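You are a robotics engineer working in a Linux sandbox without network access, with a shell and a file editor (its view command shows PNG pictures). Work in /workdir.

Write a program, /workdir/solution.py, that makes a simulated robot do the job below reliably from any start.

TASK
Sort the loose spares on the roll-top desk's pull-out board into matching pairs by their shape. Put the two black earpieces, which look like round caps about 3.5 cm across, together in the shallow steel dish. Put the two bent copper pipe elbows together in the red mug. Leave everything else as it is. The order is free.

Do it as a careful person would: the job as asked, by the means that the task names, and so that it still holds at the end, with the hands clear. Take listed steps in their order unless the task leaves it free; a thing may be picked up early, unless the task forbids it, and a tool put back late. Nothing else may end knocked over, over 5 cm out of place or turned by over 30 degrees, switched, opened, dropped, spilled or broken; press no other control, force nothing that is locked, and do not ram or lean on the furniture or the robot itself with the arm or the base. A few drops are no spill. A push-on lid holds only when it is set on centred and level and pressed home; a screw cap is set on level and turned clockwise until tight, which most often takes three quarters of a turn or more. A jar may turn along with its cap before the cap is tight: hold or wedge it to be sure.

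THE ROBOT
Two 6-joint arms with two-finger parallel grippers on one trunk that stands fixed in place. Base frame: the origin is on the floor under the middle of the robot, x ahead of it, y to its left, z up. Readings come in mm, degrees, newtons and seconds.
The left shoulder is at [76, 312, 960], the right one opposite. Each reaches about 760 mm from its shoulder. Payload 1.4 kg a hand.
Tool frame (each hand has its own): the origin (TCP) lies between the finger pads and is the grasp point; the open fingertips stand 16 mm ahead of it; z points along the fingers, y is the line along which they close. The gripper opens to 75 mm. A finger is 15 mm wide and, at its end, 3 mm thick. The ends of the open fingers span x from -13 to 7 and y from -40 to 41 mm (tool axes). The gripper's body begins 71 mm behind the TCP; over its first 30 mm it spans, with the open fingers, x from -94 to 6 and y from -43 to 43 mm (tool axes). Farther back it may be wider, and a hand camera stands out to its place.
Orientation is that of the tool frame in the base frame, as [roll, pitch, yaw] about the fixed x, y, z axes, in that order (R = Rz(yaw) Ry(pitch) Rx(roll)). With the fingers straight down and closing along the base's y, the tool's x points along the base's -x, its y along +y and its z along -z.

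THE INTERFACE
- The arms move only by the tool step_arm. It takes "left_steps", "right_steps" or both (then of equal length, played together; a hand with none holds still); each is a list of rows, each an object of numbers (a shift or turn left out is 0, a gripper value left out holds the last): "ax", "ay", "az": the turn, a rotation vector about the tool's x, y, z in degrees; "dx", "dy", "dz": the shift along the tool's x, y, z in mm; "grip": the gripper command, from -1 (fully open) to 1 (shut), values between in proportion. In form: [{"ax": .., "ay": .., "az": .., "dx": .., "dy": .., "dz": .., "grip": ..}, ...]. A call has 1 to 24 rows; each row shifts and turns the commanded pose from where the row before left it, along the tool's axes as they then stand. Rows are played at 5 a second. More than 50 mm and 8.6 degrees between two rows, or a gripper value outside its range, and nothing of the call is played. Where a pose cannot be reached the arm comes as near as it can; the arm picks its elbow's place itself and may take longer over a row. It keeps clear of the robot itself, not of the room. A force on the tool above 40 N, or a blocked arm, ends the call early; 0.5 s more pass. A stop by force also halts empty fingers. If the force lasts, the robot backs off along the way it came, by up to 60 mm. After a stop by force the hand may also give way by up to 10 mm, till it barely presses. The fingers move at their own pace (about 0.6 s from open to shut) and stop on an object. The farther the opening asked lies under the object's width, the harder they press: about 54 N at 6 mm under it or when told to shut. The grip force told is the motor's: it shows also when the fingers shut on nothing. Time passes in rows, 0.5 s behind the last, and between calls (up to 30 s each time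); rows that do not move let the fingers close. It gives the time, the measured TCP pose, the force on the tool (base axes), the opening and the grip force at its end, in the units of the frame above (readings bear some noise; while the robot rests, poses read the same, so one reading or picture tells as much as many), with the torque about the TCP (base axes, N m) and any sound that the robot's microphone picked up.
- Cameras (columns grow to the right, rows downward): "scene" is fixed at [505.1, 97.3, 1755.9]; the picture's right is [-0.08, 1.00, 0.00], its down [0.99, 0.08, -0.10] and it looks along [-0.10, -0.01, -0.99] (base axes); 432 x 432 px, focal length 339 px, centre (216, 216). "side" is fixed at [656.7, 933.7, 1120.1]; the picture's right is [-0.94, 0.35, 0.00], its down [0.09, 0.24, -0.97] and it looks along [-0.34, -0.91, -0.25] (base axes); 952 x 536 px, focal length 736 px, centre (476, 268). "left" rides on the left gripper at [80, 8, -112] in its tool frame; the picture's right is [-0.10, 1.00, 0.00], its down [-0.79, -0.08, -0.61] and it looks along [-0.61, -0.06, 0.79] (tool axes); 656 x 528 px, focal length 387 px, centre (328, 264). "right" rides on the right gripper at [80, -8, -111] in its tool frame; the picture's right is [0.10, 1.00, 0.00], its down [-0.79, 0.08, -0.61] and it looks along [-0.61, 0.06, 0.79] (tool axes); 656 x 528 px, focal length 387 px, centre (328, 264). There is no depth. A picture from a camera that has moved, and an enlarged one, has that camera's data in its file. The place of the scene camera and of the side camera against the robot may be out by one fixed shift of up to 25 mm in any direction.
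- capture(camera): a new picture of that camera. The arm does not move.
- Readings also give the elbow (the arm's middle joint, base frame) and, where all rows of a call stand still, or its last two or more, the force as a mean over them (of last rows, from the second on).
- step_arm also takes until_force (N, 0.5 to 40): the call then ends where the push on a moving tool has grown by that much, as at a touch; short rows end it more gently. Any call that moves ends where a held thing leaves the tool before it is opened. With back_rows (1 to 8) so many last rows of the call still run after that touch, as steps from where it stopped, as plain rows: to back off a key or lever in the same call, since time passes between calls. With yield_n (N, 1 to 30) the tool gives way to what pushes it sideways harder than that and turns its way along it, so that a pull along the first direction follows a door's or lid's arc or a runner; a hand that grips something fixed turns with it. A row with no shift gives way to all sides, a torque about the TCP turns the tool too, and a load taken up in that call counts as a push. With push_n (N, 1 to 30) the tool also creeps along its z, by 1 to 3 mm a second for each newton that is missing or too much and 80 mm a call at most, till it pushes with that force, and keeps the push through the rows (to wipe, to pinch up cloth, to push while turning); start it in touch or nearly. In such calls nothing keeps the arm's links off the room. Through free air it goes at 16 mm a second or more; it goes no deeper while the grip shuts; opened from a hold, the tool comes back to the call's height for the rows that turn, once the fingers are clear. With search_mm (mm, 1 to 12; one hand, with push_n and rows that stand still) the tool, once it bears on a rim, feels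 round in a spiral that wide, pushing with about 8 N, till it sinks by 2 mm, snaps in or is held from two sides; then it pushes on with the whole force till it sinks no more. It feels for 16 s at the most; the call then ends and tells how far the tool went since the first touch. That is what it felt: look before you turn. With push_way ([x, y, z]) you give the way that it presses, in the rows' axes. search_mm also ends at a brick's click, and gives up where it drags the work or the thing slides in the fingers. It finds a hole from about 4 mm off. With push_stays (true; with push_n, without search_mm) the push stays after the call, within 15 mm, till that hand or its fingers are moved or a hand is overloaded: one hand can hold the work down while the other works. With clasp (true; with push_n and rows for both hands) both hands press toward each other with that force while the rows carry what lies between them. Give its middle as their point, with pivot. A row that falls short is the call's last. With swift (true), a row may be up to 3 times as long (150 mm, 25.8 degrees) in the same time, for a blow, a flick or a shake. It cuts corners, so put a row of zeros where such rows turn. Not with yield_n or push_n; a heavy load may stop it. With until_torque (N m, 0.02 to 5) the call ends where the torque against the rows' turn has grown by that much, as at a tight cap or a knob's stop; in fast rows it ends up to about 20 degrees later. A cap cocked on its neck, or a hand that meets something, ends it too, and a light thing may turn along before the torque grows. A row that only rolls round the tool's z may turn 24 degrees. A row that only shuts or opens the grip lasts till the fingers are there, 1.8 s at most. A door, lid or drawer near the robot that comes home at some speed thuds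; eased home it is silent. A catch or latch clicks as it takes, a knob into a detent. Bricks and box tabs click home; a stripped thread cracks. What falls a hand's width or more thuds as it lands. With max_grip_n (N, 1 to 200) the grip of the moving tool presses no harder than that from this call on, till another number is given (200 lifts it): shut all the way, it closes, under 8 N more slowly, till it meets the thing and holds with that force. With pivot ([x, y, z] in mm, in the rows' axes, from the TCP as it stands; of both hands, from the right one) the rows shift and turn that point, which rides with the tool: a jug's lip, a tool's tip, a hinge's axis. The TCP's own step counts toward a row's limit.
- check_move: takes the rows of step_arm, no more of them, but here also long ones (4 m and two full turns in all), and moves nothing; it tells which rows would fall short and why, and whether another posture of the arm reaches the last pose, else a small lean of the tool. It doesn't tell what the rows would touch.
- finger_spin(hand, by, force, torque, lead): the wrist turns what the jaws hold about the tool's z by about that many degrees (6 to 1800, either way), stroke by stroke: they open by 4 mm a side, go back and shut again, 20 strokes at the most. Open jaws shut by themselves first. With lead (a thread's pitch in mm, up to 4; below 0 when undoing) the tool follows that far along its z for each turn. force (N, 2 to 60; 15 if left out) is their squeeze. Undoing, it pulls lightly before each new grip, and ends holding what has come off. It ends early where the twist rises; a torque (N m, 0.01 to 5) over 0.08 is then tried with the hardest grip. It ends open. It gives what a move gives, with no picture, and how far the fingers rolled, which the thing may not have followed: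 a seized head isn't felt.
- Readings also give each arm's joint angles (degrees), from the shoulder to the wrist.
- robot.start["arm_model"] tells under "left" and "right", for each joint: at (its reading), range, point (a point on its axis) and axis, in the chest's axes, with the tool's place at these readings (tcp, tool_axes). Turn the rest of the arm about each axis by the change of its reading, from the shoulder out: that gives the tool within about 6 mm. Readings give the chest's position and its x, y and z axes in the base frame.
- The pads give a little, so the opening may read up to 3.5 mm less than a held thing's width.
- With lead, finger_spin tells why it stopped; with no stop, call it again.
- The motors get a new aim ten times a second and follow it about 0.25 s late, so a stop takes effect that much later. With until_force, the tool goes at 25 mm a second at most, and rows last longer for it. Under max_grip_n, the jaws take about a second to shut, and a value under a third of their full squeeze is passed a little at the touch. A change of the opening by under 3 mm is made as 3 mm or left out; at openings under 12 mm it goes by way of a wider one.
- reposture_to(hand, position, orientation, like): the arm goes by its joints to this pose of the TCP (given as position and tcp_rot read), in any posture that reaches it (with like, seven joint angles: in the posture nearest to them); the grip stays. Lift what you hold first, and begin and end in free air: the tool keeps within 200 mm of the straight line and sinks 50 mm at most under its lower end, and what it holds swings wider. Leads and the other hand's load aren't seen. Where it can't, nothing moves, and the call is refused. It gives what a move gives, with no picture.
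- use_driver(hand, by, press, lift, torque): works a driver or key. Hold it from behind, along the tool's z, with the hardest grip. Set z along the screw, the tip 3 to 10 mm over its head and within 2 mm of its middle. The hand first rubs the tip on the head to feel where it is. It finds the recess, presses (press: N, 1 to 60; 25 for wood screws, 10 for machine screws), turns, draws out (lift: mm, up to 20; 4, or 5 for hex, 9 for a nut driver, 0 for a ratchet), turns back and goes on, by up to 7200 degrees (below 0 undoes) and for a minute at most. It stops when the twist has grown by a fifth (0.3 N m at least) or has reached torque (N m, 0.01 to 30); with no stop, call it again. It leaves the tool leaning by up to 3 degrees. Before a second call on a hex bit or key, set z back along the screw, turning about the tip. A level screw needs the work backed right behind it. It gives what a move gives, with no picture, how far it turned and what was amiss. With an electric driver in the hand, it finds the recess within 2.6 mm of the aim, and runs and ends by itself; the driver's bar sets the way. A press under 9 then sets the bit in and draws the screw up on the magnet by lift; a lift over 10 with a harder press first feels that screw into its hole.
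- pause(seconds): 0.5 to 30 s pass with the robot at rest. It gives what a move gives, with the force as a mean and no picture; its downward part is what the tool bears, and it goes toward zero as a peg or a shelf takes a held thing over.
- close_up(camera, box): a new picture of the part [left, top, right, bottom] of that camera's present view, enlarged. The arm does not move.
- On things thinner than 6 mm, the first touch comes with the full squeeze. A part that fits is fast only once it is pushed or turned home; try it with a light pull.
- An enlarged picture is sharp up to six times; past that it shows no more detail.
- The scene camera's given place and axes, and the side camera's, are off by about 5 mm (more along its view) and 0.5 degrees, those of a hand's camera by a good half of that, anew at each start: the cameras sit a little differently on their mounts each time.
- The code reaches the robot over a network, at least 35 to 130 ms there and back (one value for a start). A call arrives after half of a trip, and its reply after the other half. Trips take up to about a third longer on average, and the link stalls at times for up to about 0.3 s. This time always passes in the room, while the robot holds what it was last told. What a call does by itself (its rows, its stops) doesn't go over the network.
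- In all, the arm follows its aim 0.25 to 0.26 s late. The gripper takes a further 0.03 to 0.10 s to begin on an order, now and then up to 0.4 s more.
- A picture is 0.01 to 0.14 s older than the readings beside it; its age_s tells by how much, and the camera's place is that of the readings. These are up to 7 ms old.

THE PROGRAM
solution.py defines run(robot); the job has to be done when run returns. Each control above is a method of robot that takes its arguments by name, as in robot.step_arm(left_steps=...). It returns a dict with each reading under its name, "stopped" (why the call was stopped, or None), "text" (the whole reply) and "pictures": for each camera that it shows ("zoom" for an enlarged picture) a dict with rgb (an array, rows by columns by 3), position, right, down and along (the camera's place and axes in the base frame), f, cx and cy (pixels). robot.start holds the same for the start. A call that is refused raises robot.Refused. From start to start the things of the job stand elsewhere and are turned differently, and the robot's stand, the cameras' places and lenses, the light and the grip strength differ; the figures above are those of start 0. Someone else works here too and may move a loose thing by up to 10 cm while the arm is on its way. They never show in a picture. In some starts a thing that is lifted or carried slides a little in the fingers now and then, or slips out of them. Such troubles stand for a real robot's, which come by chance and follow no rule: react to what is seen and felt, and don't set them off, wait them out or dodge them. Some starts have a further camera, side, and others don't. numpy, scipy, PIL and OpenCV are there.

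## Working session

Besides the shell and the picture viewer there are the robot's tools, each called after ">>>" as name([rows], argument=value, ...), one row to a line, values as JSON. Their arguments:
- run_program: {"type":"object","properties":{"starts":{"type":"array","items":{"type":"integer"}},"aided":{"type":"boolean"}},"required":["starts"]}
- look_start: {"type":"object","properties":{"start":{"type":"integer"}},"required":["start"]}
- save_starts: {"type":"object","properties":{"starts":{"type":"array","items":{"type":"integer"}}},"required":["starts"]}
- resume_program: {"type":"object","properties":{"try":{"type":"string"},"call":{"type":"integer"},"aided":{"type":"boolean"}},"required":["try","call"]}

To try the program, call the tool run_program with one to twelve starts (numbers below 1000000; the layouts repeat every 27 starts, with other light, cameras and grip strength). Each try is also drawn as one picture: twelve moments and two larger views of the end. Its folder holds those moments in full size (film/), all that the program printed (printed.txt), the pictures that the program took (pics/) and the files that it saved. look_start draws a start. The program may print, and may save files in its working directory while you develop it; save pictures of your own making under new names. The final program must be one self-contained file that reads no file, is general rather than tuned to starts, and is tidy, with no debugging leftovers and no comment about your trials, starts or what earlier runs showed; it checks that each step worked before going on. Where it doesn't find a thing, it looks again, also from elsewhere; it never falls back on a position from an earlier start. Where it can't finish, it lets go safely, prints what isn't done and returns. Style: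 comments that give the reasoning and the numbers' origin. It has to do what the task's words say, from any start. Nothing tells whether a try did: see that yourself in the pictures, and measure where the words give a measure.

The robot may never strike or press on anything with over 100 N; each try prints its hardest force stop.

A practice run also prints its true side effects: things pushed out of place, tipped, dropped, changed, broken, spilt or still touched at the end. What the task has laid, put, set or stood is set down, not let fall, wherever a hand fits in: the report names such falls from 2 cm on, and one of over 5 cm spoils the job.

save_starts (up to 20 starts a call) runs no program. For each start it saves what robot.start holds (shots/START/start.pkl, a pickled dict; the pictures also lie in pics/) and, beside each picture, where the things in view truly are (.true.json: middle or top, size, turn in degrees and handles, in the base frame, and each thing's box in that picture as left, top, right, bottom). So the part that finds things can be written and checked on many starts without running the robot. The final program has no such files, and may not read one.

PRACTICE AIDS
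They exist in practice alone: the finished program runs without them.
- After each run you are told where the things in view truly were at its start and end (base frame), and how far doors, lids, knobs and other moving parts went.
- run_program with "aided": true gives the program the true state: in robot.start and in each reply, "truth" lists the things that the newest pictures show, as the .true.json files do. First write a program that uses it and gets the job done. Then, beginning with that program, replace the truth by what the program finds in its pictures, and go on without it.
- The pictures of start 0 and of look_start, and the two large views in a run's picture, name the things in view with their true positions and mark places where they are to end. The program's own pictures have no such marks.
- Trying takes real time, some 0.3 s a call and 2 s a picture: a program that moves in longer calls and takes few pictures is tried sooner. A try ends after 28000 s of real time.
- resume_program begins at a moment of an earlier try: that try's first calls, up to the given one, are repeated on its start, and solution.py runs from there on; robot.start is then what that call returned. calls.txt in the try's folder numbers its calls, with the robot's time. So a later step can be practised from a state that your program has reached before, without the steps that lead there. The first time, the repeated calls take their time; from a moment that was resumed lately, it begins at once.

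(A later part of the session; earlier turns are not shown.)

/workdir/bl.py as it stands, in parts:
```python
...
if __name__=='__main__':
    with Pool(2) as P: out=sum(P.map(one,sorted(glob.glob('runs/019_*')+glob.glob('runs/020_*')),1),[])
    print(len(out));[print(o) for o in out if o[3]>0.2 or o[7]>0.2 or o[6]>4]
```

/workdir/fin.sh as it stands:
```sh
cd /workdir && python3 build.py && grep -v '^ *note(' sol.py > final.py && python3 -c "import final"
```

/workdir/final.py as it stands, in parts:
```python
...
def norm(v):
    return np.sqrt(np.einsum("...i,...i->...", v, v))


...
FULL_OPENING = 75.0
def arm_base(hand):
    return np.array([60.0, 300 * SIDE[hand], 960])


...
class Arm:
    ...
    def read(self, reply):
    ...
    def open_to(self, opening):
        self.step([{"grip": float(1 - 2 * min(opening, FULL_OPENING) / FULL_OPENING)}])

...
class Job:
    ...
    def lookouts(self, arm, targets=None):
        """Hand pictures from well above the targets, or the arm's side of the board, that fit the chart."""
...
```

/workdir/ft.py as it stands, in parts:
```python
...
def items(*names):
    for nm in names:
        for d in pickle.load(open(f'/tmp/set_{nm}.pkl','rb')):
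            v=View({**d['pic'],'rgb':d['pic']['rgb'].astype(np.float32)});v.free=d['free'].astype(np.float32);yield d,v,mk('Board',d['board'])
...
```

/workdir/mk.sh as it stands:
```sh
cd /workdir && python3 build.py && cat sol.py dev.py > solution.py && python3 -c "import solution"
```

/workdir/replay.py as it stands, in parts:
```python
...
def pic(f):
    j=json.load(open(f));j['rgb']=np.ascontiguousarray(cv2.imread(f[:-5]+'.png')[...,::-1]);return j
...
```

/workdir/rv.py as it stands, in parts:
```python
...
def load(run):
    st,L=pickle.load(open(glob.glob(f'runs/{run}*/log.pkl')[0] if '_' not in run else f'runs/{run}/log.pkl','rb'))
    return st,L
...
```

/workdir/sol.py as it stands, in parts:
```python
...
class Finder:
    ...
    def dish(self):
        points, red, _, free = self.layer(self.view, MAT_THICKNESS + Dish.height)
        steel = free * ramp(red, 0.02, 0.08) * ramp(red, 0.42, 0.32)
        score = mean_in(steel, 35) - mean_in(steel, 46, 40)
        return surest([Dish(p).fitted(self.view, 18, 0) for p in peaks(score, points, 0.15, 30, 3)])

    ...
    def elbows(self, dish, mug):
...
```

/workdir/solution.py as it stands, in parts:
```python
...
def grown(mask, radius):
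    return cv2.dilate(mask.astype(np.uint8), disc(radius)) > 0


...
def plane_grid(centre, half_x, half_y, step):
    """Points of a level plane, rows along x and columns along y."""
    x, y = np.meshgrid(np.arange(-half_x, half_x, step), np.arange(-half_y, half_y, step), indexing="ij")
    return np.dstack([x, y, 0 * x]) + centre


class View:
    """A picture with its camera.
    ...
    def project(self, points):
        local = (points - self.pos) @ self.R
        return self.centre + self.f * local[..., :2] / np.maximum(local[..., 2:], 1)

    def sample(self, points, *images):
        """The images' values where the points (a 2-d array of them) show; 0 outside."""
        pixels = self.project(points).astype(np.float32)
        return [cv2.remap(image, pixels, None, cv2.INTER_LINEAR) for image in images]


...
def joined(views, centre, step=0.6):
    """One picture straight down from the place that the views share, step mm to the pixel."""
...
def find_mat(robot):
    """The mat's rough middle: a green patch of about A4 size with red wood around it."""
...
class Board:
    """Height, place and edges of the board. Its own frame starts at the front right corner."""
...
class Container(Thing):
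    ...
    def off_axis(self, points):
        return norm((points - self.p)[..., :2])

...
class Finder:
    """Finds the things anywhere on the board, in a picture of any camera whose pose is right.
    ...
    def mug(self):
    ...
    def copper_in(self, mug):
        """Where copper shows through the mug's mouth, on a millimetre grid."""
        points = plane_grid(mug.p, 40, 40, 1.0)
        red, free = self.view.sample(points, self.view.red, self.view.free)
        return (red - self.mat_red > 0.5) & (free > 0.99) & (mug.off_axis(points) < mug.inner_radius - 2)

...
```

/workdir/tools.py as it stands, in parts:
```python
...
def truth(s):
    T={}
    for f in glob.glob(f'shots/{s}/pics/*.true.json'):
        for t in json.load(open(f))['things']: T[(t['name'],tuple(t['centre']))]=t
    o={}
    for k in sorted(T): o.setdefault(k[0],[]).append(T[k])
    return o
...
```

View /workdir/v/m235.png

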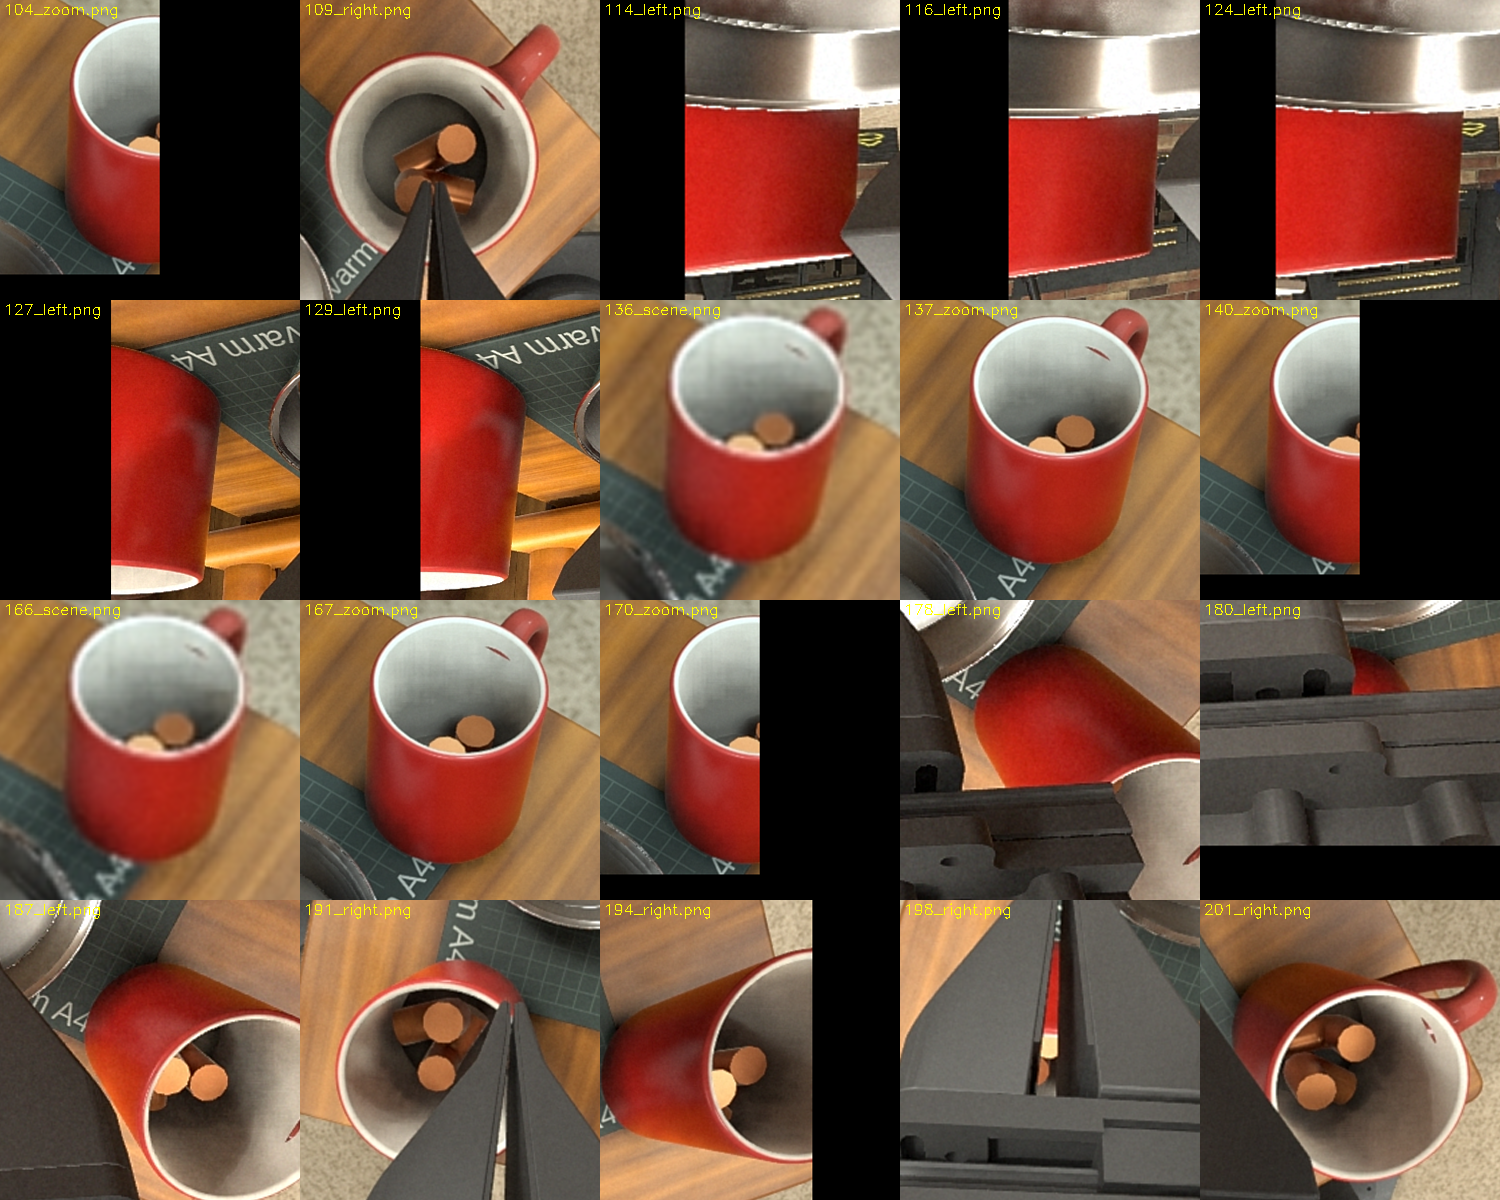

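```bash
cd /workdir && grep -n "def copper_in" -A24 solution.py; sed -n 1634,1643p solution.py; grep -n "def plan_lookout" -A32 solution.py; grep -n "def copper\b\|def copper(" -A16 solution.py; ls runs/023_start235/pics | grep png | tr '\n' ' '; cat cm3.py; cat replay.py | head -80
```

```text
860:    def copper_in(self, mug):
861-        """Where copper shows through the mug's mouth, on a millimetre grid."""
862-        points = plane_grid(mug.p, 40, 40, 1.0)
863-        red, free = self.view.sample(points, self.view.red, self.view.free)
864-        return (red - self.mat_red > 0.5) & (free > 0.99) & (mug.off_axis(points) < mug.inner_radius - 2)
865-
866-    def clutter(self, known):
867-        """Whatever else lies there: patches over a centimetre wide that are neither mat nor wood."""
868-        view = hiding(self.view, *[body for thing in known for body in thing.bodies()])
869-        points, red, _, free = self.layer(view, Clutter.height / 2)
870-        other = (red > 0.07) & (red < self.wood - 0.13) & shrunk(free, 1) & (self.board.inside(points) > 1)
871-        count, labels, stats, _ = cv2.connectedComponentsWithStats(grown(shrunk(other, 2), 2).astype(np.uint8))
872-        return [Clutter(points[labels == i]) for i in range(1, count) if stats[i, cv2.CC_STAT_AREA] > 50]
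873-
874-
875-# ---------------------------------------------------------------- where the hand really is
876-
877-def smoothed(images, weight, sigma):
878-    """The images blurred, from the weighted pixels alone."""
879-    return blur(images * weight[..., None], sigma) / (blur(weight, sigma)[..., None] + 1e-3)
880-
881-
882-def textures(images, weight, sigma):
883-    """The images' detail of about sigma pixels, at even contrast."""
884-    images = images - (images * weight[..., None]).sum((0, 1)) / (weight.sum() + 1e-3)
    def look_into_mug(self):
        """Looks for one more elbow from straight above: the mug's wall can hide it from the scene camera."""
        mug = self.scene.mug
        arm = min(self.arms, key=lambda arm: norm(arm_base(arm.hand) - mug.p))
        for view in self.lookouts(arm, [np.append(mug.p[:2], mug.floor)]):
            # They lie 70 mm under the rim. There one covers 600 to 1000 square mm, and two 1300 or more.
            area = self.chart.finder(view).copper_in(mug).sum() * (1 + 70 / (view.pos[2] - mug.p[2])) ** 2
            self.in_mug += int(area > (200, 1150)[self.in_mug])
        arm.park(self.scene)

1227:def plan_lookout(scene, arm, target):
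1228-    """A pose well above all things that has the target in the clear upper half of the hand picture."""
1229-    sight = arm.camera_R @ unit(np.array([0, -0.2, 1]))
1230-    points = np.concatenate([arm.shape.fingers(FULL_OPENING), arm.shape.body])
1231-
1232-    def candidates(x):
1233-        R, distance = orientation(*x.T[:3]), x[:, 3]
1234-        p = target - apply(R, arm.camera_p + sight * distance[:, None])
1235-        # 60 mm over the mug covers the errors of an arm whose readings are not yet corrected.
1236-        cost = (4 * (1 + (R @ sight)[:, 2]) + ((distance - 260) / 100) ** 2 + strain(arm, p, R)
1237-                + short_of(p[:, 2] - scene.board.z, Mug.height + FINGER_TIP + 45, 5))
1238-        if arm.load:
1239-            cost += short_of(scene.board.inside(p), 50, 20)
1240-        return SimpleNamespace(p=p, R=R, cost=cost)
1241-
1242-    return best_of(candidates, lambda c: scene.crowding(placed(points, c.p, c.R), 45),
1243-                   (-180, -25, -50, 200), (180, 25, 50, 450))
1244-
1245-
1246-def plan_way(scene, arm, goal):
1247-    """Joint angles that lead to the goal: up, across and down.
1248-
1249-    A load is carried over the board and no higher than need be, in case it slips.
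1250-    """
1251-    start, end = arm.pose()[0], arm.pose(goal)[0]
1252-    # The ways differ in height, in how far they bow sideways, and in the share of the way that the rise takes.
1253-    if scene is None:
1254-        choices = np.array([(end[2], 0, 0.2)])
1255-    else:
1256-        choices = combinations(scene.board.z + np.array([55, 70, 85, 100, 120, 140, 160, 180, 210, 260]),
1257-                               (0, -30, 30, -60, 60, -100, 100), (0.2, 0.7) if arm.load else (0.2,))
1258-    height, bow, risen = choices.T[..., None]
1259-    t = np.linspace(0, 1, 31)
000_left.png 000_right.png 000_scene.png 000_side.png 004_scene.png 005_scene.png 006_zoom.png 007_zoom.png 008_zoom.png 009_zoom.png 010_zoom.png 011_zoom.png 014_right.png 018_right.png 024_right.png 027_scene.png 028_zoom.png 029_zoom.png 030_zoom.png 031_zoom.png 032_zoom.png 033_zoom.png 038_right.png 040_right.png 046_right.png 049_right.png 051_right.png 062_scene.png 063_zoom.png 064_zoom.png 065_zoom.png 066_zoom.png 067_zoom.png 068_zoom.png 071_left.png 075_left.png 079_left.png 081_left.png 087_left.png 091_left.png 093_left.png 100_scene.png 101_zoom.png 102_zoom.png 103_zoom.png 104_zoom.png 105_zoom.png 106_zoom.png 109_right.png 114_left.png 116_left.png 124_left.png 127_left.png 129_left.png 136_scene.png 137_zoom.png 138_zoom.png 139_zoom.png 140_zoom.png 141_zoom.png 142_zoom.png 145_left.png 148_left.png 153_left.png 156_left.png 158_left.png 166_scene.png 167_zoom.png 168_zoom.png 169_zoom.png 170_zoom.png 171_zoom.png 172_zoom.png 174_left.png 178_left.png 180_left.png 184_left.png 187_left.png 191_right.png 194_right.png 198_right.png 201_right.png 203_right.png from replay import *
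d='runs/017_start107/pics/'
P=lambda n:View(pic(glob.glob(d+'%03d_*.json'%n)[0]))
class R0:
    def capture(s,camera): return {'pictures':{'scene':pic(d+'004_scene.json')}}
mat=find_mat(R0());board=None;ims=[]
for n in (5,46,67):
    top=joined([P(k) for k in range(n,n+7)],mat+(-20,-10,0));board=board or Board(top,mat)
    f=Finder(board,top,board.mat_red,board.mat_grey);sc=Scene(board);sc.add(f)
    E=f.elbows(sc.dish,sc.mug);print([(e.p,e.yaw,e.roll,e.score) for e in E], [[round(a.distance(b.surface()).min(),1) for b in E] for a in E])
    im=top.rgb.astype(np.uint8).copy()
    for e,c in zip(E,((0,255,255),(0,255,0),(255,0,255))): 
        for u in top.project(e.outline(top.pos,e.p[None],e.R[None])[0][0]): im[int(round(u[1])),int(round(u[0]))]=c
    u=top.project(np.array([750,-120,761.])).astype(int);ims.append(cv2.resize(im[u[1]-90:u[1]+70,u[0]-80:u[0]+80],None,fx=3,fy=3,interpolation=cv2.INTER_NEAREST))
save('a',tile(ims,3))
"""offline replay of an unlogged try from its pictures: the tool pose is taken from the next hand picture"""
from rv import *
import json,sol,os
np.set_printoptions(precision=1,suppress=True,linewidth=200)
class Stop(Exception): pass
def pic(f):
    j=json.load(open(f));j['rgb']=np.ascontiguousarray(cv2.imread(f[:-5]+'.png')[...,::-1]);return j
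class Fake:
    class Refused(Exception): pass
    def __init__(s,run,start,upto):
        s.files=[f for f in sorted(glob.glob(f'runs/{run}/pics/*.json')) if not os.path.basename(f).startswith('000')]
        s.start=start;s.k=0;s.state={k:v for k,v in start.items() if k!='pictures'};s.state['stopped']=None;s.upto=upto;s.rows=[]
    def nxt(s,name):
        f=s.files[s.k];assert name in os.path.basename(f),(f,name);s.k+=1
        if s.k>s.upto: raise Stop()
        return {**s.state,'pictures':{name:pic(f)}}
    def capture(s,camera):
        if camera in SIDE: s.sync(camera)
        return s.nxt(camera)
    def close_up(s,**k): return s.nxt('zoom')
    def setpose(s,h,p,R):
        s.state[h+'_position']=p.tolist();s.state[h+'_tcp_rot']=Rotation.from_matrix(R).as_euler('xyz',degrees=True).tolist()
    def sync(s,h):
        arm=[a for a in s.job.arms if a.hand==h][0];v=View(pic(s.files[s.k]));R=v.R@arm.camera_R.T;s.setpose(h,v.pos-R@arm.camera_p,R);old=arm.pose()[0];arm.read(s.state)
        print('   sync',os.path.basename(s.files[s.k]),arm.pose()[0]-old)
    def step_arm(s,**k):
        h='left' if 'left_steps' in k else 'right';arm=[a for a in s.job.arms if a.hand==h][0];r=k[h+'_steps']
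        if 'grip' in r[0]: s.state[h+'_width']=(1-r[0]['grip'])*37.5 if r[0]['grip']<1 else s.width(arm)
        else: s.setpose(h,*forward(h,arm.goal))
        return dict(s.state)
    def width(s,arm): return 17.0
_f=Arm.follow
def fol(s,path,pace): s.goal=path[-1];_f(s,path,pace)
Arm.follow=fol
sol.note=lambda *a:print(*[('%.2f'%x if isinstance(x,float) else x) for x in a])
_reg=Chart.register
def reg(s,v,p,c):
    r=_reg(s,v,p,c);print('   reg %.2f'%r[0],r[1],np.sqrt(np.diag(c)));return r
Chart.register=reg
WAYS=[]
_pw=sol.plan_way
def pw(scene,arm,goal):
    q=_pw(scene,arm,goal);a=copy.copy(arm);a.errors=arm.errors.copy();WAYS.append((scene,a,goal,q));return q
sol.plan_way=pw
if __name__=='__main__':
    st,_=load(sys.argv[2]);rb=Fake(sys.argv[1],st,int(sys.argv[3]));job=rb.job=Job(rb)
    try:
        while job.attempt(job.next_step): pass
    except Stop: pass
    pickle.dump(WAYS,open('/tmp/ways.pkl','wb')) if 0 else None
    scene,arm,goal,q=WAYS[-1];p,R=arm.pose(q);print('errors',arm.errors,'mug',scene.board.local(scene.mug.p),scene.mug.yaw)
    parts=dict(f=arm.shape.fingers(arm.opening),b=arm.shape.body,l=arm.load.surface())
    for i in range(len(q)): print(i,scene.board.local(p[i]),(R[i][:,2]*100),q[i],{k:round(float(scene.mug.distance(placed(v,p[i],R[i])).min())) for k,v in parts.items()})
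```

```bash
cd /workdir && cat > cm4.py <<'E'
from replay import *
d='runs/023_start235/pics/'
P=lambda n:View(pic(glob.glob(d+'%03d_*.json'%n)[0]))
class R0:
    def capture(s,camera): return {'pictures':{'scene':pic(d+'004_scene.json')}}
mat=find_mat(R0());board=None;ims=[];before=None
for n in (5,27,62,100,136):
    top=joined([P(k) for k in range(n,n+7)],mat+(-20,-10,0));board=board or Board(top,mat)
    f=Finder(board,top,board.mat_red,board.mat_grey);mug=f.mug()
    c=f.copper_in(mug)
    pts=plane_grid(mug.p,40,40,1.0);red,free=top.sample(pts,top.red,top.free)
    print(n,mug.p,'copper',c.sum(),'new',None if before is None else (c&~grown(before,1)).sum(),'mat red',board.mat_red)
    before=c
    u=top.project(pts.reshape(-1,3)).reshape(pts.shape[:2]+(2,)).astype(np.float32)
    rgb=cv2.remap(top.rgb.astype(np.uint8),u[...,0],u[...,1],cv2.INTER_LINEAR)
    r=np.clip((red-board.mat_red)*255,0,255).astype(np.uint8)
    ins=mug.off_axis(pts)<mug.inner_radius-2
    print('   pct',np.percentile((red-board.mat_red)[ins],[5,50,75,85,90,95,99]).round(2))
    ims.append(cv2.resize(np.vstack([rgb,np.dstack([r]*3),np.dstack([c*255]*3).astype(np.uint8)]),None,fx=3,fy=3,interpolation=cv2.INTER_NEAREST))
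cv2.imwrite('v/a.png',np.hstack(ims)[...,::-1])
E
python3 cm4.py; grep -n "self.red\b" solution.py | head; grep -n "class View" -A50 solution.py
```

```text
5 [ 494.9 -112.   842.5] copper 4 new None mat red -0.2053849995136261
   pct [0.2 0.2 0.2 0.2 0.2 0.2 0.3]
27 [ 494.9 -112.1  842.5] copper 6 new 0 mat red -0.2053849995136261
   pct [0.2 0.2 0.2 0.2 0.2 0.2 0.3]
62 [ 494.9 -112.1  842.5] copper 225 new 219 mat red -0.2053849995136261
   pct [0.2 0.2 0.2 0.2 0.2 0.6 0.6]
100 [ 494.9 -112.1  842.5] copper 234 new 3 mat red -0.2053849995136261
   pct [0.2 0.2 0.2 0.2 0.3 0.6 0.6]
136 [ 494.9 -112.   842.5] copper 233 new 0 mat red -0.2053849995136261
   pct [0.2 0.2 0.2 0.2 0.3 0.6 0.6]
288:        self.red = np.log(smooth[..., 0] / smooth[..., 1])
291:        self.free = np.ones(self.red.shape, np.float32)
295:        return ramp(self.red - self.yellow, 0.35, 0.6)
269:class View:
270-    """A picture with its camera.
271-
272-    Colours are judged by "red" = log(R / G), which shading leaves alone. Against grey things
273-    the mat lies about 0.16 lower, the wood 0.3 higher, copper 0.6 and the mug 0.7 or more.
274-    "yellow" = log(G / B) tells copper from the mug's glaze, "grey" is the log of the
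275-    brightness, and "free" marks the pixels that show the room and not the hand.
276-    """
277-
278-    def __init__(self, picture):
279-        self.rgb = picture["rgb"]
280-        self.pos = np.array(picture["position"], float)
281-        axes = np.column_stack([picture["right"], picture["down"], picture["along"]])
282-        self.R = Rotation.from_matrix(axes).as_matrix()
283-        self.f = picture["f"]
284-        self.centre = np.array([picture["cx"], picture["cy"]]) - 0.5
285-        self.size = np.array(self.rgb.shape[1::-1])
286-        # The 6 counts that are added keep the grain of dark pixels from blowing up in the log.
287-        smooth = blur(self.rgb, 0.7) + 6
288-        self.red = np.log(smooth[..., 0] / smooth[..., 1])
289-        self.yellow = np.log(smooth[..., 1] / smooth[..., 2])
290-        self.grey = np.log(smooth.mean(2))
291-        self.free = np.ones(self.red.shape, np.float32)
292-
293-    def glaze(self):
294-        """1 where the picture shows the mug's red, which has less yellow in it than wood or copper."""
295-        return ramp(self.red - self.yellow, 0.35, 0.6)
296-
297-    def moved(self, pivot, x):
298-        """A copy whose camera is turned by x[3:] about the pivot and shifted by x[:3]."""
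299-        view = copy.copy(self)
300-        view.pos, view.R = pivot + x[:3] + turn(x[3:]) @ (self.pos - pivot), turn(x[3:]) @ self.R
301-        return view
302-
303-    def project(self, points):
304-        local = (points - self.pos) @ self.R
305-        return self.centre + self.f * local[..., :2] / np.maximum(local[..., 2:], 1)
306-
307-    def sample(self, points, *images):
308-        """The images' values where the points (a 2-d array of them) show; 0 outside."""
309-        pixels = self.project(points).astype(np.float32)
310-        return [cv2.remap(image, pixels, None, cv2.INTER_LINEAR) for image in images]
311-
312-
313-def close_up(robot, view, point, half):
314-    """An enlarged scene picture that shows half mm to each side of the point."""
315-    middle = view.project(point)
316-    reach = half * view.f / norm(point - view.pos)
317-    low = np.clip(middle - reach, 0, view.size - 2 * reach - 1)
318-    box = [int(v) for v in (*low, *(low + 2 * reach))]
319-    return View(robot.close_up(camera="scene", box=box)["pictures"]["zoom"])
```

View /workdir/v/a.png

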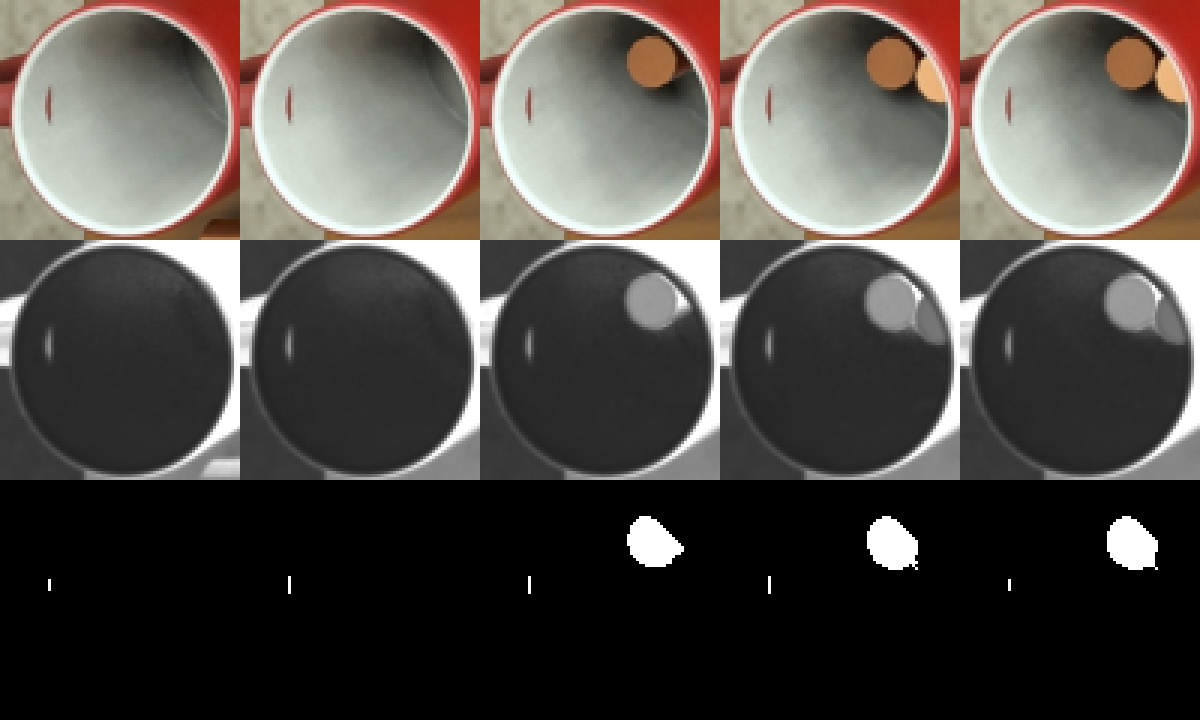

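```bash
cd /workdir && nproc && cat > cm5.py <<'E'
from replay import *
from multiprocessing import Pool
def one(d):
    d=d+'/pics/'
    fs=sorted(f for f in glob.glob(d+'*.json') if not f.endswith('.true.json') and not os.path.basename(f).startswith('000'))
    kinds=[os.path.basename(f)[4:-5] for f in fs]
    firsts=[i for i in range(len(fs)-6) if kinds[i]=='scene' and all(k=='zoom' for k in kinds[i+1:i+7])]
    sc0=[f for f,k in zip(fs,kinds) if k=='scene'][0]
    class R0:
        def capture(s,camera): return {'pictures':{'scene':pic(sc0)}}
    out=[]
    try:
        mat=find_mat(R0());board=None
        for i in firsts:
            top=joined([View(pic(f)) for f in fs[i:i+7]],mat+(-20,-10,0));board=board or Board(top,mat)
            f=Finder(board,top,board.mat_red,board.mat_grey);mug=f.mug();dish=f.dish()
            n=len(f.elbows(dish,mug))
            pts=plane_grid(mug.p,40,40,1.0);red,free=top.sample(pts,top.red,top.free)
            ins=(mug.off_axis(pts)<mug.inner_radius-2)&(free>0.99)
            out.append((os.path.basename(fs[i])[:3],n,red-board.mat_red,ins))
    except Exception as e: print(d,repr(e))
    return d,out
if __name__=='__main__':
    ds=sorted(glob.glob('runs/019_*')+glob.glob('runs/02[0-3]_*'))
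    with Pool(os.cpu_count()) as p: res=p.map(one,ds,1)
    pickle.dump(res,open('/tmp/cm5.pkl','wb'));print(len(res),sum(len(o) for _,o in res))
E
OMP_NUM_THREADS=1 OPENBLAS_NUM_THREADS=1 timeout 560 python3 cm5.py
```

```text
2
```

```bash
cd /workdir && grep -n "def park" -A22 solution.py; grep -n "def travel" -A25 solution.py; grep -n "def open_to" -A14 solution.py; grep -n "def shut" -A18 solution.py; grep -n "def look(" -A40 solution.py; grep -n "def take" -A50 solution.py
```

```text
1546:    def park(self, scene):
1547-        """Beside the trunk, where the hand is clear of the desk and out of the scene camera's way."""
1548-        position = np.array([230, 330 * SIDE[self.hand], 1020.0])
1549-        q = inverse(self.hand, position, FINGERS_DOWN)
1550-        if np.abs(q - self.q).max() > 4:
1551-            self.travel(scene, *self.pose(q))
1552-        if not self.command_known:
1553-            # Rows are steps from the commanded pose, which a stop has moved; this sets it anew.
1554-            self.command, self.command_known = q, True
1555-            self.call("reposture_to", hand=self.hand, position=position.tolist(), orientation=[180, 0, 180],
1556-                      like=np.insert(q, 2, 0).tolist())
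1557-
1558-    def open_to(self, opening):
1559-        self.step([{"grip": float(1 - 2 * min(opening, FULL_OPENING) / FULL_OPENING)}])
1560-
1561-    def shut(self, force):
1562-        self.step([{"grip": 1.0}] * 2, max_grip_n=force)
1563-
1564-
1565-# ---------------------------------------------------------------- the job
1566-
1567-ROUNDS = 24  # four are needed; the others are for slips, misses and things that were moved
1568-
1543:    def travel(self, scene, p, R):
1544-        self.follow(plan_way(scene, self, self.joints(p, R)), 16 if self.load else 30)
1545-
1546-    def park(self, scene):
1547-        """Beside the trunk, where the hand is clear of the desk and out of the scene camera's way."""
1548-        position = np.array([230, 330 * SIDE[self.hand], 1020.0])
1549-        q = inverse(self.hand, position, FINGERS_DOWN)
1550-        if np.abs(q - self.q).max() > 4:
1551-            self.travel(scene, *self.pose(q))
1552-        if not self.command_known:
1553-            # Rows are steps from the commanded pose, which a stop has moved; this sets it anew.
1554-            self.command, self.command_known = q, True
1555-            self.call("reposture_to", hand=self.hand, position=position.tolist(), orientation=[180, 0, 180],
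1556-                      like=np.insert(q, 2, 0).tolist())
1557-
1558-    def open_to(self, opening):
1559-        self.step([{"grip": float(1 - 2 * min(opening, FULL_OPENING) / FULL_OPENING)}])
1560-
1561-    def shut(self, force):
1562-        self.step([{"grip": 1.0}] * 2, max_grip_n=force)
1563-
1564-
1565-# ---------------------------------------------------------------- the job
1566-
1567-ROUNDS = 24  # four are needed; the others are for slips, misses and things that were moved
1568-
1558:    def open_to(self, opening):
1559-        self.step([{"grip": float(1 - 2 * min(opening, FULL_OPENING) / FULL_OPENING)}])
1560-
1561-    def shut(self, force):
1562-        self.step([{"grip": 1.0}] * 2, max_grip_n=force)
1563-
1564-
1565-# ---------------------------------------------------------------- the job
1566-
1567-ROUNDS = 24  # four are needed; the others are for slips, misses and things that were moved
1568-
1569-
1570-class Job:
1571-    def __init__(self, robot):
1572-        self.robot = robot
1561:    def shut(self, force):
1562-        self.step([{"grip": 1.0}] * 2, max_grip_n=force)
1563-
1564-
1565-# ---------------------------------------------------------------- the job
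1566-
1567-ROUNDS = 24  # four are needed; the others are for slips, misses and things that were moved
1568-
1569-
1570-class Job:
1571-    def __init__(self, robot):
1572-        self.robot = robot
1573-        self.arms = [Arm(robot, hand) for hand in SIDE]
1574-        self.board = self.mat = self.scene = self.chart = None
1575-        self.first = None    # the first picture from above, without the things
1576-        self.in_mug = 0      # elbows in the mug
1577-        self.copper = None   # where the last survey showed copper in it
1578-        self.handled = None  # what was lifted since the last survey, and where it lay
1579-        self.deliveries = 0  # tries to deliver it
1385:    def look(self, chart):
1386-        """Takes a hand picture, corrects the errors by it, and returns it with its true pose."""
1387-        view = View(self.robot.capture(camera=self.hand)["pictures"][self.hand])
1388-        p, R = self.pose()
1389-        view.pos, view.R = p + R @ self.camera_p, R @ self.camera_R
1390-        if not self.load and len(self.finger_shifts) < 4:
1391-            # The camera sits some millimetres off its given place; the fingers in its picture tell by how much.
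1392-            shift, score = Fingers(p, R, self.opening).shift_in(view)
1393-            if score > 0.7:
1394-                self.finger_shifts.append(shift)
1395-        self.place_camera(view)
1396-        view = hiding(view, *[placed(hull, p, R) for hull in hand_hulls(self.opening)])
1397-        if self.load:
1398-            self.follow_load(view)
1399-            view = hiding(view, placed(self.load.surface(), p, R))
1400-        room_only = copy.copy(view)
1401-        room_only.free = shrunk(view.free > 0.5, 20 if self.load else 8).astype(np.float32)
1402-
1403-        J = self.jacobian(self.q + self.offsets())
1404-        A = np.column_stack([np.eye(6, 3), J, -self.play * J[:, 0], np.vstack([0 * R, R])])
1405-        # Over a long move the errors change by about 3 mm, and now and then by 10.
1406-        self.covariance += np.diag(self.DRIFT ** 2 + min(self.travelled / 40, 3) ** 2 * (np.arange(13) < 3))
1407-        self.travelled = 0.0
1408-        expected = A @ self.covariance @ A.T + np.diag([0.4, 0.4, 0.4, 0.15, 0.15, 0.15]) ** 2
1409-        score, x, weight = chart.register(room_only, p, expected)
1410-        self.registered = score > (0.28 if self.located else 0.45)
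1411-        if self.registered:
1412-            gain = self.covariance @ A.T
1413-            self.errors += gain @ np.linalg.solve(expected, x)
1414-            self.covariance -= gain @ weight @ np.linalg.solve(expected @ weight + np.eye(6), gain.T)
1415-            self.covariance = (self.covariance + self.covariance.T) / 2  # against rounding errors
1416-            self.located = True
1417-            self.place_camera(view)
1418-        return view
1419-
1420-    def place_camera(self, view):
1421-        p, R = self.pose()
1422-        R = R @ turn(self.errors[10:])
1423-        shift = np.median(self.finger_shifts, 0) if self.finger_shifts else 0
1424-        view.pos, view.R = p + R @ (self.camera_p - shift), R @ self.camera_R
1425-
1701:    def take(self, arm, spare, grasp):
1702-        arm.open_to(grasp.opening)
1703-        arm.travel(self.scene, grasp.p + grasp.away, grasp.R)
1704-        view = arm.look(self.chart)
1705-        for container in (self.scene.dish, self.scene.mug):
1706-            if container.off_axis(grasp.p) < container.span + 90 and not self.seen_again(view, container):
1707-                raise Interrupted(f"the {container.name} is not where it was")
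1708-        now = self.seen_again(view, spare)
1709-        if now:
1710-            shift = (now.middle - spare.middle) * (1, 1, 0)
1711-            arm.settle(grasp.p + shift + grasp.away / 2, grasp.R, on_the_way=True)
1712-            now = self.seen_again(arm.look(self.chart), now)
1713-        if not now:
1714-            raise Interrupted(f"the {spare.name} is not where it was")
1715-
1716-        self.failed.append(grasp)  # until it has held
1717-        shift = (now.middle - spare.middle) * (1, 1, 0)
1718-        try:
1719-            # Aimed to just touch the floor, which stops the soft arm more exactly than its joints do.
1720-            miss = arm.settle(grasp.p + shift - FLOOR_GAP * UP, grasp.R)
1721-            if miss > 8:
1722-                raise Interrupted(f"the fingers did not get down to the {spare.name}")
1723-            arm.shut(spare.grip_force)
1724-            # A thing that lies askew between the pads is some 5 mm wider.
1725-            if not grasp.width - spare.narrower < arm.opening < grasp.width + 8:
1726-                raise Interrupted(f"the fingers did not close on the {spare.name} as planned")
1727-            p, R = arm.pose()
1728-            arm.load = carried(spare, grasp, (p - shift, R))
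1729-            self.scene, self.handled, self.deliveries = self.scene.without(spare), spare, 0
1730-        finally:
1731-            if not arm.load:
1732-                arm.open_to(grasp.opening)
1733-            arm.straight(grasp.p + shift + grasp.away, grasp.R)
1734-        self.failed.pop()
1735-
1736-    # -------- letting go
1737-
1738-    def deliver(self, arm):
1739-        """Brings the load to its container, or else back onto the board."""
1740-        self.deliveries += 1
1741-        arm.shut(arm.load.grip_force)  # shows whether it is still there
1742-        arm.look(self.chart)
1743-        load, container = arm.load, self.scene.container_of(arm.load)
1744-        # The fingers open wider with each try, in case the load has clung to them.
1745-        release = plan_release(self.scene, arm, load, arm.opening + 8 + 4 * self.deliveries)
1746-        if release.cost > TOO_COSTLY or self.deliveries > 4:
1747-            return self.put_back(arm, near=container.p)
1748-
1749-        arm.travel(self.scene, release.p + release.away, release.R)
1750-        for share in (0.7, None):
1751-            now = self.seen_again(arm.look(self.chart), container)
```

```bash
cd /workdir && sed -i 's/^def one(d):/def one(d):\n    cv2.setNumThreads(1);print(d,flush=True)/' cm5.py && OMP_NUM_THREADS=1 OPENBLAS_NUM_THREADS=1 python3 cm5.py > /tmp/cm5.log 2>&1; tail -3 /tmp/cm5.log
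```

```text
Still running in the background as job /tmp/bash_jobs.1000/b44594a316f5 (pid 10745).
```

```bash
wc -l /tmp/cm5.log; tail -3 /tmp/cm5.log
```

```text
52 /tmp/cm5.log
runs/023_start229
runs/023_start230
runs/023_start231
```

```bash
cd /workdir && tail -2 /tmp/cm5.log; grep -v '^runs/[0-9_a-z]*$' /tmp/cm5.log; cat > cm6.py <<'E'
import pickle,numpy as np
from sol import grown
res=pickle.load(open('/tmp/cm5.pkl','rb'))
rules={'abs.5':lambda r,i:(r>0.5)&i,'abs.45':lambda r,i:(r>0.45)&i,'abs.4':lambda r,i:(r>0.4)&i}
for t in (0.15,0.2,0.25): rules['wall+%.2f'%t]=lambda r,i,t=t:(r>np.percentile(r[i],25)+t)&i
walls=[np.percentile(o[2][o[3]],25) for _,out in res for o in out];print('wall',np.percentile(walls,[0,5,50,95,100]).round(2))
for k,f in rules.items():
    pos=[];neg=[]
    for d,out in res:
        for a,b in zip(out,out[1:]):
            new=int((f(b[2],b[3])&~grown(f(a[2],a[3]),1)).sum())
            (pos if b[1]<a[1] else neg).append((new,d[5:-6],b[0]))
    pos.sort();neg.sort(reverse=True)
    print(k,len(pos),len(neg),'\n  least when one went in',pos[:6],'\n  most when none did',neg[:6])
E
python3 cm6.py
```

```text
runs/023_start239
60 334
60 334
wall [0.15 0.16 0.18 0.25 0.28]
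abs.5 121 153 
  least when one went in [(0, '019_start118', '066'), (0, '020_start125', '067'), (0, '020_start129', '049'), (0, '021_start139', '071'), (0, '021_start143', '076'), (0, '021_start144', '026')] 
  most when none did [(786, '021_start139', '050'), (595, '021_start144', '059'), (587, '021_start138', '051'), (577, '020_start129', '084'), (568, '023_start232', '158'), (539, '022_start224', '050')]
abs.45 121 153 
  least when one went in [(0, '019_start118', '066'), (0, '020_start125', '067'), (0, '020_start129', '049'), (0, '021_start139', '071'), (0, '021_start143', '076'), (0, '021_start144', '026')] 
  most when none did [(819, '021_start139', '050'), (660, '021_start138', '051'), (603, '021_start144', '059'), (599, '023_start232', '158'), (588, '020_start129', '084'), (571, '022_start224', '050')]
abs.4 121 153 
  least when one went in [(0, '019_start118', '066'), (0, '020_start125', '067'), (0, '020_start129', '049'), (0, '021_start139', '071'), (0, '021_start143', '076'), (0, '021_start144', '026')] 
  most when none did [(859, '021_start139', '050'), (712, '021_start138', '051'), (634, '023_start232', '158'), (613, '021_start144', '059'), (610, '022_start224', '050'), (598, '020_start129', '084')]
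wall+0.15 121 153 
  least when one went in [(0, '019_start118', '066'), (0, '020_start125', '067'), (0, '022_start219', '025'), (0, '023_start237', '024'), (1, '020_start129', '049'), (1, '021_start139', '071')] 
  most when none did [(927, '021_start139', '050'), (819, '021_start138', '051'), (675, '022_start224', '050'), (627, '023_start232', '158'), (625, '021_start144', '059'), (610, '020_start129', '084')]
wall+0.20 121 153 
  least when one went in [(0, '019_start118', '066'), (0, '020_start125', '067'), (0, '020_start129', '049'), (0, '021_start139', '071'), (0, '021_start143', '076'), (0, '021_start144', '026')] 
  most when none did [(880, '021_start139', '050'), (726, '021_start138', '051'), (631, '022_start224', '050'), (606, '023_start232', '158'), (606, '021_start144', '059'), (596, '020_start129', '084')]
wall+0.25 121 153 
  least when one went in [(0, '019_start118', '066'), (0, '020_start125', '067'), (0, '020_start129', '049'), (0, '021_start139', '071'), (0, '021_start143', '076'), (0, '021_start144', '026')] 
  most when none did [(841, '021_start139', '050'), (669, '021_start138', '051'), (602, '022_start224', '050'), (599, '021_start144', '059'), (586, '020_start129', '084'), (579, '023_start232', '158')]
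```

```bash
cd /workdir && cat > cm6.py <<'E'
import pickle,numpy as np
from sol import grown
res=pickle.load(open('/tmp/cm5.pkl','rb'))
rules={'abs.5':lambda r,i:(r>0.5)&i,'abs.45':lambda r,i:(r>0.45)&i,'abs.4':lambda r,i:(r>0.4)&i}
for t in (0.15,0.18,0.2,0.22,0.25): rules['wall+%.2f'%t]=lambda r,i,t=t:(r>np.percentile(r[i],25)+t)&i
for k,f in rules.items():
    sec=[];third=[]
    for d,out in res:
        new=[int((f(b[2],b[3])&~grown(f(a[2],a[3]),1)).sum()) for a,b in zip(out,out[1:])]
        s=sorted(new,reverse=True);sec.append((s[1],d[14:-6],new));third.append((s[2],d[14:-6],new))
    sec.sort();third.sort(reverse=True)
    print(k,'missed',sum(s[0]<=40 for s in sec),'extra',sum(s[0]>40 for s in third),'\n  2nd',sec[:7],'\n  3rd',third[:5])
E
python3 cm6.py
```

```text
abs.5 missed 4 extra 0 
  2nd [(1, '157', [1, 485, 0, 1]), (3, '235', [0, 219, 3, 0, 0]), (9, '163', [180, 9, 0, 0, 0]), (37, '220', [37, 250, 0, 0]), (86, '227', [0, 86, 316, 2, 0]), (127, '133', [664, 127, 0, 0]), (135, '124', [672, 135, 0, 0])] 
  3rd [(10, '224', [539, 203, 3, 10]), (5, '228', [580, 287, 2, 5]), (5, '112', [0, 639, 447, 1, 5]), (4, '238', [757, 443, 1, 4]), (4, '226', [777, 160, 2, 4])]
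abs.45 missed 3 extra 0 
  2nd [(3, '157', [3, 521, 0, 0]), (12, '163', [198, 12, 0, 0, 1]), (21, '235', [0, 233, 21, 0, 0]), (44, '220', [44, 304, 4, 1]), (91, '227', [0, 91, 336, 1, 1]), (127, '133', [693, 127, 0, 0]), (152, '124', [694, 152, 0, 0])] 
  3rd [(8, '224', [571, 215, 4, 8]), (7, '112', [0, 658, 466, 2, 7]), (4, '238', [808, 441, 4, 3]), (4, '220', [44, 304, 4, 1]), (4, '143', [610, 0, 437, 2, 4])]
abs.4 missed 3 extra 0 
  2nd [(4, '157', [4, 580, 1, 2]), (16, '163', [217, 16, 1, 0, 1]), (39, '235', [0, 240, 39, 0, 0]), (46, '220', [46, 350, 10, 5]), (104, '227', [0, 104, 349, 1, 1]), (134, '133', [712, 134, 0, 0]), (166, '124', [712, 166, 0, 0])] 
  3rd [(13, '144', [0, 613, 599, 2, 13]), (13, '112', [0, 684, 481, 2, 13]), (10, '220', [46, 350, 10, 5]), (9, '130', [562, 0, 831, 9, 4]), (7, '228', [647, 377, 7, 2])]
wall+0.15 missed 2 extra 0 
  2nd [(29, '157', [29, 607, 3, 2]), (40, '163', [156, 40, 10, 3, 11]), (42, '235', [0, 257, 42, 0, 0]), (75, '220', [75, 380, 14, 2]), (130, '133', [746, 130, 7, 2]), (152, '227', [26, 152, 202, 11, 12]), (163, '226', [947, 163, 1, 5])] 
  3rd [(28, '124', [800, 237, 11, 28]), (26, '227', [26, 152, 202, 11, 12]), (17, '132', [0, 610, 534, 8, 17]), (16, '131', [354, 423, 16, 13]), (15, '238', [933, 457, 15, 2])]
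wall+0.18 missed 3 extra 0 
  2nd [(15, '157', [11, 711, 6, 15]), (24, '163', [220, 24, 16, 8, 16]), (39, '235', [0, 253, 39, 0, 0]), (60, '220', [60, 376, 13, 4]), (114, '227', [4, 114, 350, 0, 2]), (131, '133', [731, 131, 0, 1]), (175, '226', [910, 175, 4, 9])] 
  3rd [(16, '163', [220, 24, 16, 8, 16]), (13, '220', [60, 376, 13, 4]), (13, '112', [1, 703, 469, 4, 13]), (11, '157', [11, 711, 6, 15]), (10, '132', [0, 588, 524, 5, 10])]
wall+0.20 missed 3 extra 0 
  2nd [(7, '157', [7, 662, 3, 6]), (22, '163', [228, 22, 3, 1, 11]), (40, '235', [0, 246, 40, 0, 0]), (52, '220', [52, 366, 16, 8]), (104, '227', [1, 104, 357, 1, 2]), (133, '133', [722, 133, 0, 0]), (166, '226', [892, 166, 1, 2])] 
  3rd [(16, '220', [52, 366, 16, 8]), (11, '163', [228, 22, 3, 1, 11]), (11, '112', [0, 694, 457, 3, 11]), (8, '138', [726, 451, 1, 8]), (8, '132', [0, 580, 511, 5, 8])]
wall+0.22 missed 2 extra 0 
  2nd [(6, '157', [5, 616, 2, 6]), (21, '163', [221, 21, 0, 0, 3]), (41, '235', [0, 241, 41, 0, 0]), (47, '220', [47, 357, 12, 8]), (103, '227', [0, 103, 350, 0, 1]), (134, '133', [709, 134, 0, 0]), (166, '226', [869, 166, 1, 0])] 
  3rd [(12, '220', [47, 357, 12, 8]), (8, '228', [660, 396, 8, 4]), (8, '112', [0, 684, 456, 2, 8]), (7, '224', [621, 246, 7, 6]), (6, '115', [850, 282, 0, 1, 6])]
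wall+0.25 missed 3 extra 0 
  2nd [(4, '157', [4, 571, 1, 0]), (15, '163', [215, 15, 1, 0, 0]), (35, '235', [0, 239, 35, 0, 0]), (45, '220', [45, 332, 6, 3]), (96, '227', [0, 96, 343, 0, 1]), (129, '133', [703, 129, 0, 0]), (158, '124', [703, 158, 0, 0])] 
  3rd [(8, '224', [602, 228, 3, 8]), (6, '220', [45, 332, 6, 3]), (6, '112', [0, 666, 450, 2, 6]), (5, '238', [835, 430, 5, 1]), (5, '228', [644, 359, 5, 4])]
```

```bash
cd /workdir && cp final.py final_023.py && grep -n "def look_into_mug" -A12 src/j_job.py && python3 - <<'E'
p='src/j_job.py';s=open(p).read()
old="""        arm = min(self.arms, key=lambda arm: norm(arm_base(arm.hand) - mug.p))
        for view in self.lookouts(arm, [np.append(mug.p[:2], mug.floor)]):
"""
new="""        arm = min(self.arms, key=lambda arm: norm(arm_base(arm.hand) - mug.p))
        arm.open_to(FULL_OPENING)  # shut fingers would stand in front of the mug's mouth
        for view in self.lookouts(arm, [np.append(mug.p[:2], mug.floor)]):
"""
assert s.count(old)==1
open(p,'w').write(s.replace(old,new))
E
sh fin.sh && diff final_023.py final.py; sh mk.sh; cat dev.py
```

```text
72:    def look_into_mug(self):
73-        """Looks for one more elbow from straight above: the mug's wall can hide it from the scene camera."""
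74-        mug = self.scene.mug
75-        arm = min(self.arms, key=lambda arm: norm(arm_base(arm.hand) - mug.p))
76-        for view in self.lookouts(arm, [np.append(mug.p[:2], mug.floor)]):
77-            # They lie 70 mm under the rim. There one covers 600 to 1000 square mm, and two 1300 or more.
78-            area = self.chart.finder(view).copper_in(mug).sum() * (1 + 70 / (view.pos[2] - mug.p[2])) ** 2
79-            note("in mug", area)
80-            self.in_mug += int(area > (200, 1150)[self.in_mug])
81-        arm.park(self.scene)
82-
83-    def look_around(self):
84-        """Seeks with the hand cameras what the scene camera does not show."""
1637a1638
>         arm.open_to(FULL_OPENING)  # shut fingers would stand in front of the mug's mouth


# ---- development wrapper
import pickle,time,traceback
np.set_printoptions(precision=1,suppress=True,linewidth=200)
_LOG=[];_N=[0];_T0=time.time();_F=[None]
def note(*a):
    if _F[0] is None: _F[0]=open('notes.txt','w')
    print('[%d]'%_N[0],*[('%.2f'%x if isinstance(x,float) else x) for x in a],file=_F[0],flush=True)
class _Robot:
    def __init__(s,r): s.r=r; s.start=r.start; s.Refused=r.Refused
    def __getattr__(s,n):
        def f(**kw):
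            _N[0]+=1
            r=getattr(s.r,n)(**kw)
            keep={k:v for k,v in r.items() if k!='pictures'}
            keep['pictures']={k:{**v,'rgb':cv2.imencode('.png',v['rgb'])[1]} for k,v in r.get('pictures',{}).items()}
            _LOG.append((n,kw,keep))
            if r.get('stopped'): note('STOPPED',r['stopped'],'|',r['text'][:300])
            return r
        return f
_reg=Chart.register
def _register(s,view,pivot,cov):
    r=_reg(s,view,pivot,cov); note('  reg',r[0],r[1],'sd',np.sqrt(np.diag(cov))); return r
Chart.register=_register
_look=Arm.look
def _look2(s,chart):
    v=_look(s,chart); _LOG.append(('look',dict(n=_N[0],hand=s.hand,pos=v.pos,R=v.R,pose=s.pose(),opening=s.opening,load=s.load and (s.load.name,s.load.p,s.load.R)),None)); return v
Arm.look=_look2
_nud=Arm.nudge
def _nud2(s,p,R,w):
    a=s.error(p,R);c=s.command;q=s.q;_nud(s,p,R,w); _LOG.append(('nudge',dict(n=_N[0],hand=s.hand,before=a,after=s.error(p,R),dc=s.command-c,dq=s.q-q,slack=s.slack(),q=s.q),None))
Arm.nudge=_nud2
_fol=Arm.follow
def _fol2(s,path,pace):
    try: _fol(s,path,pace)
    finally: _LOG.append(('follow',dict(n=_N[0],hand=s.hand,goal=path[-1],q=s.q,command=s.command,err=s.pose()[0]-s.pose(path[-1])[0]),None))
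Arm.follow=_fol2
_run=run
def run(robot):
    try: _run(_Robot(robot))
    except Exception: note('CRASH',traceback.format_exc()[-900:])
    finally:
        note('END wall %.0f cpu %.0f'%(time.time()-_T0,time.process_time()))
        pickle.dump((robot.start,_LOG),open('log.pkl','wb'))
_sur=Job.survey
def _sur2(s,*a,**k):
    r=_sur(s,*a,**k); _LOG.append(('scene',dict(n=_N[0],things=[(type(t).__name__,dict(vars(t))) for t in s.scene.things()],board=dict(vars(s.board))),None)); return r
Job.survey=_sur2
```

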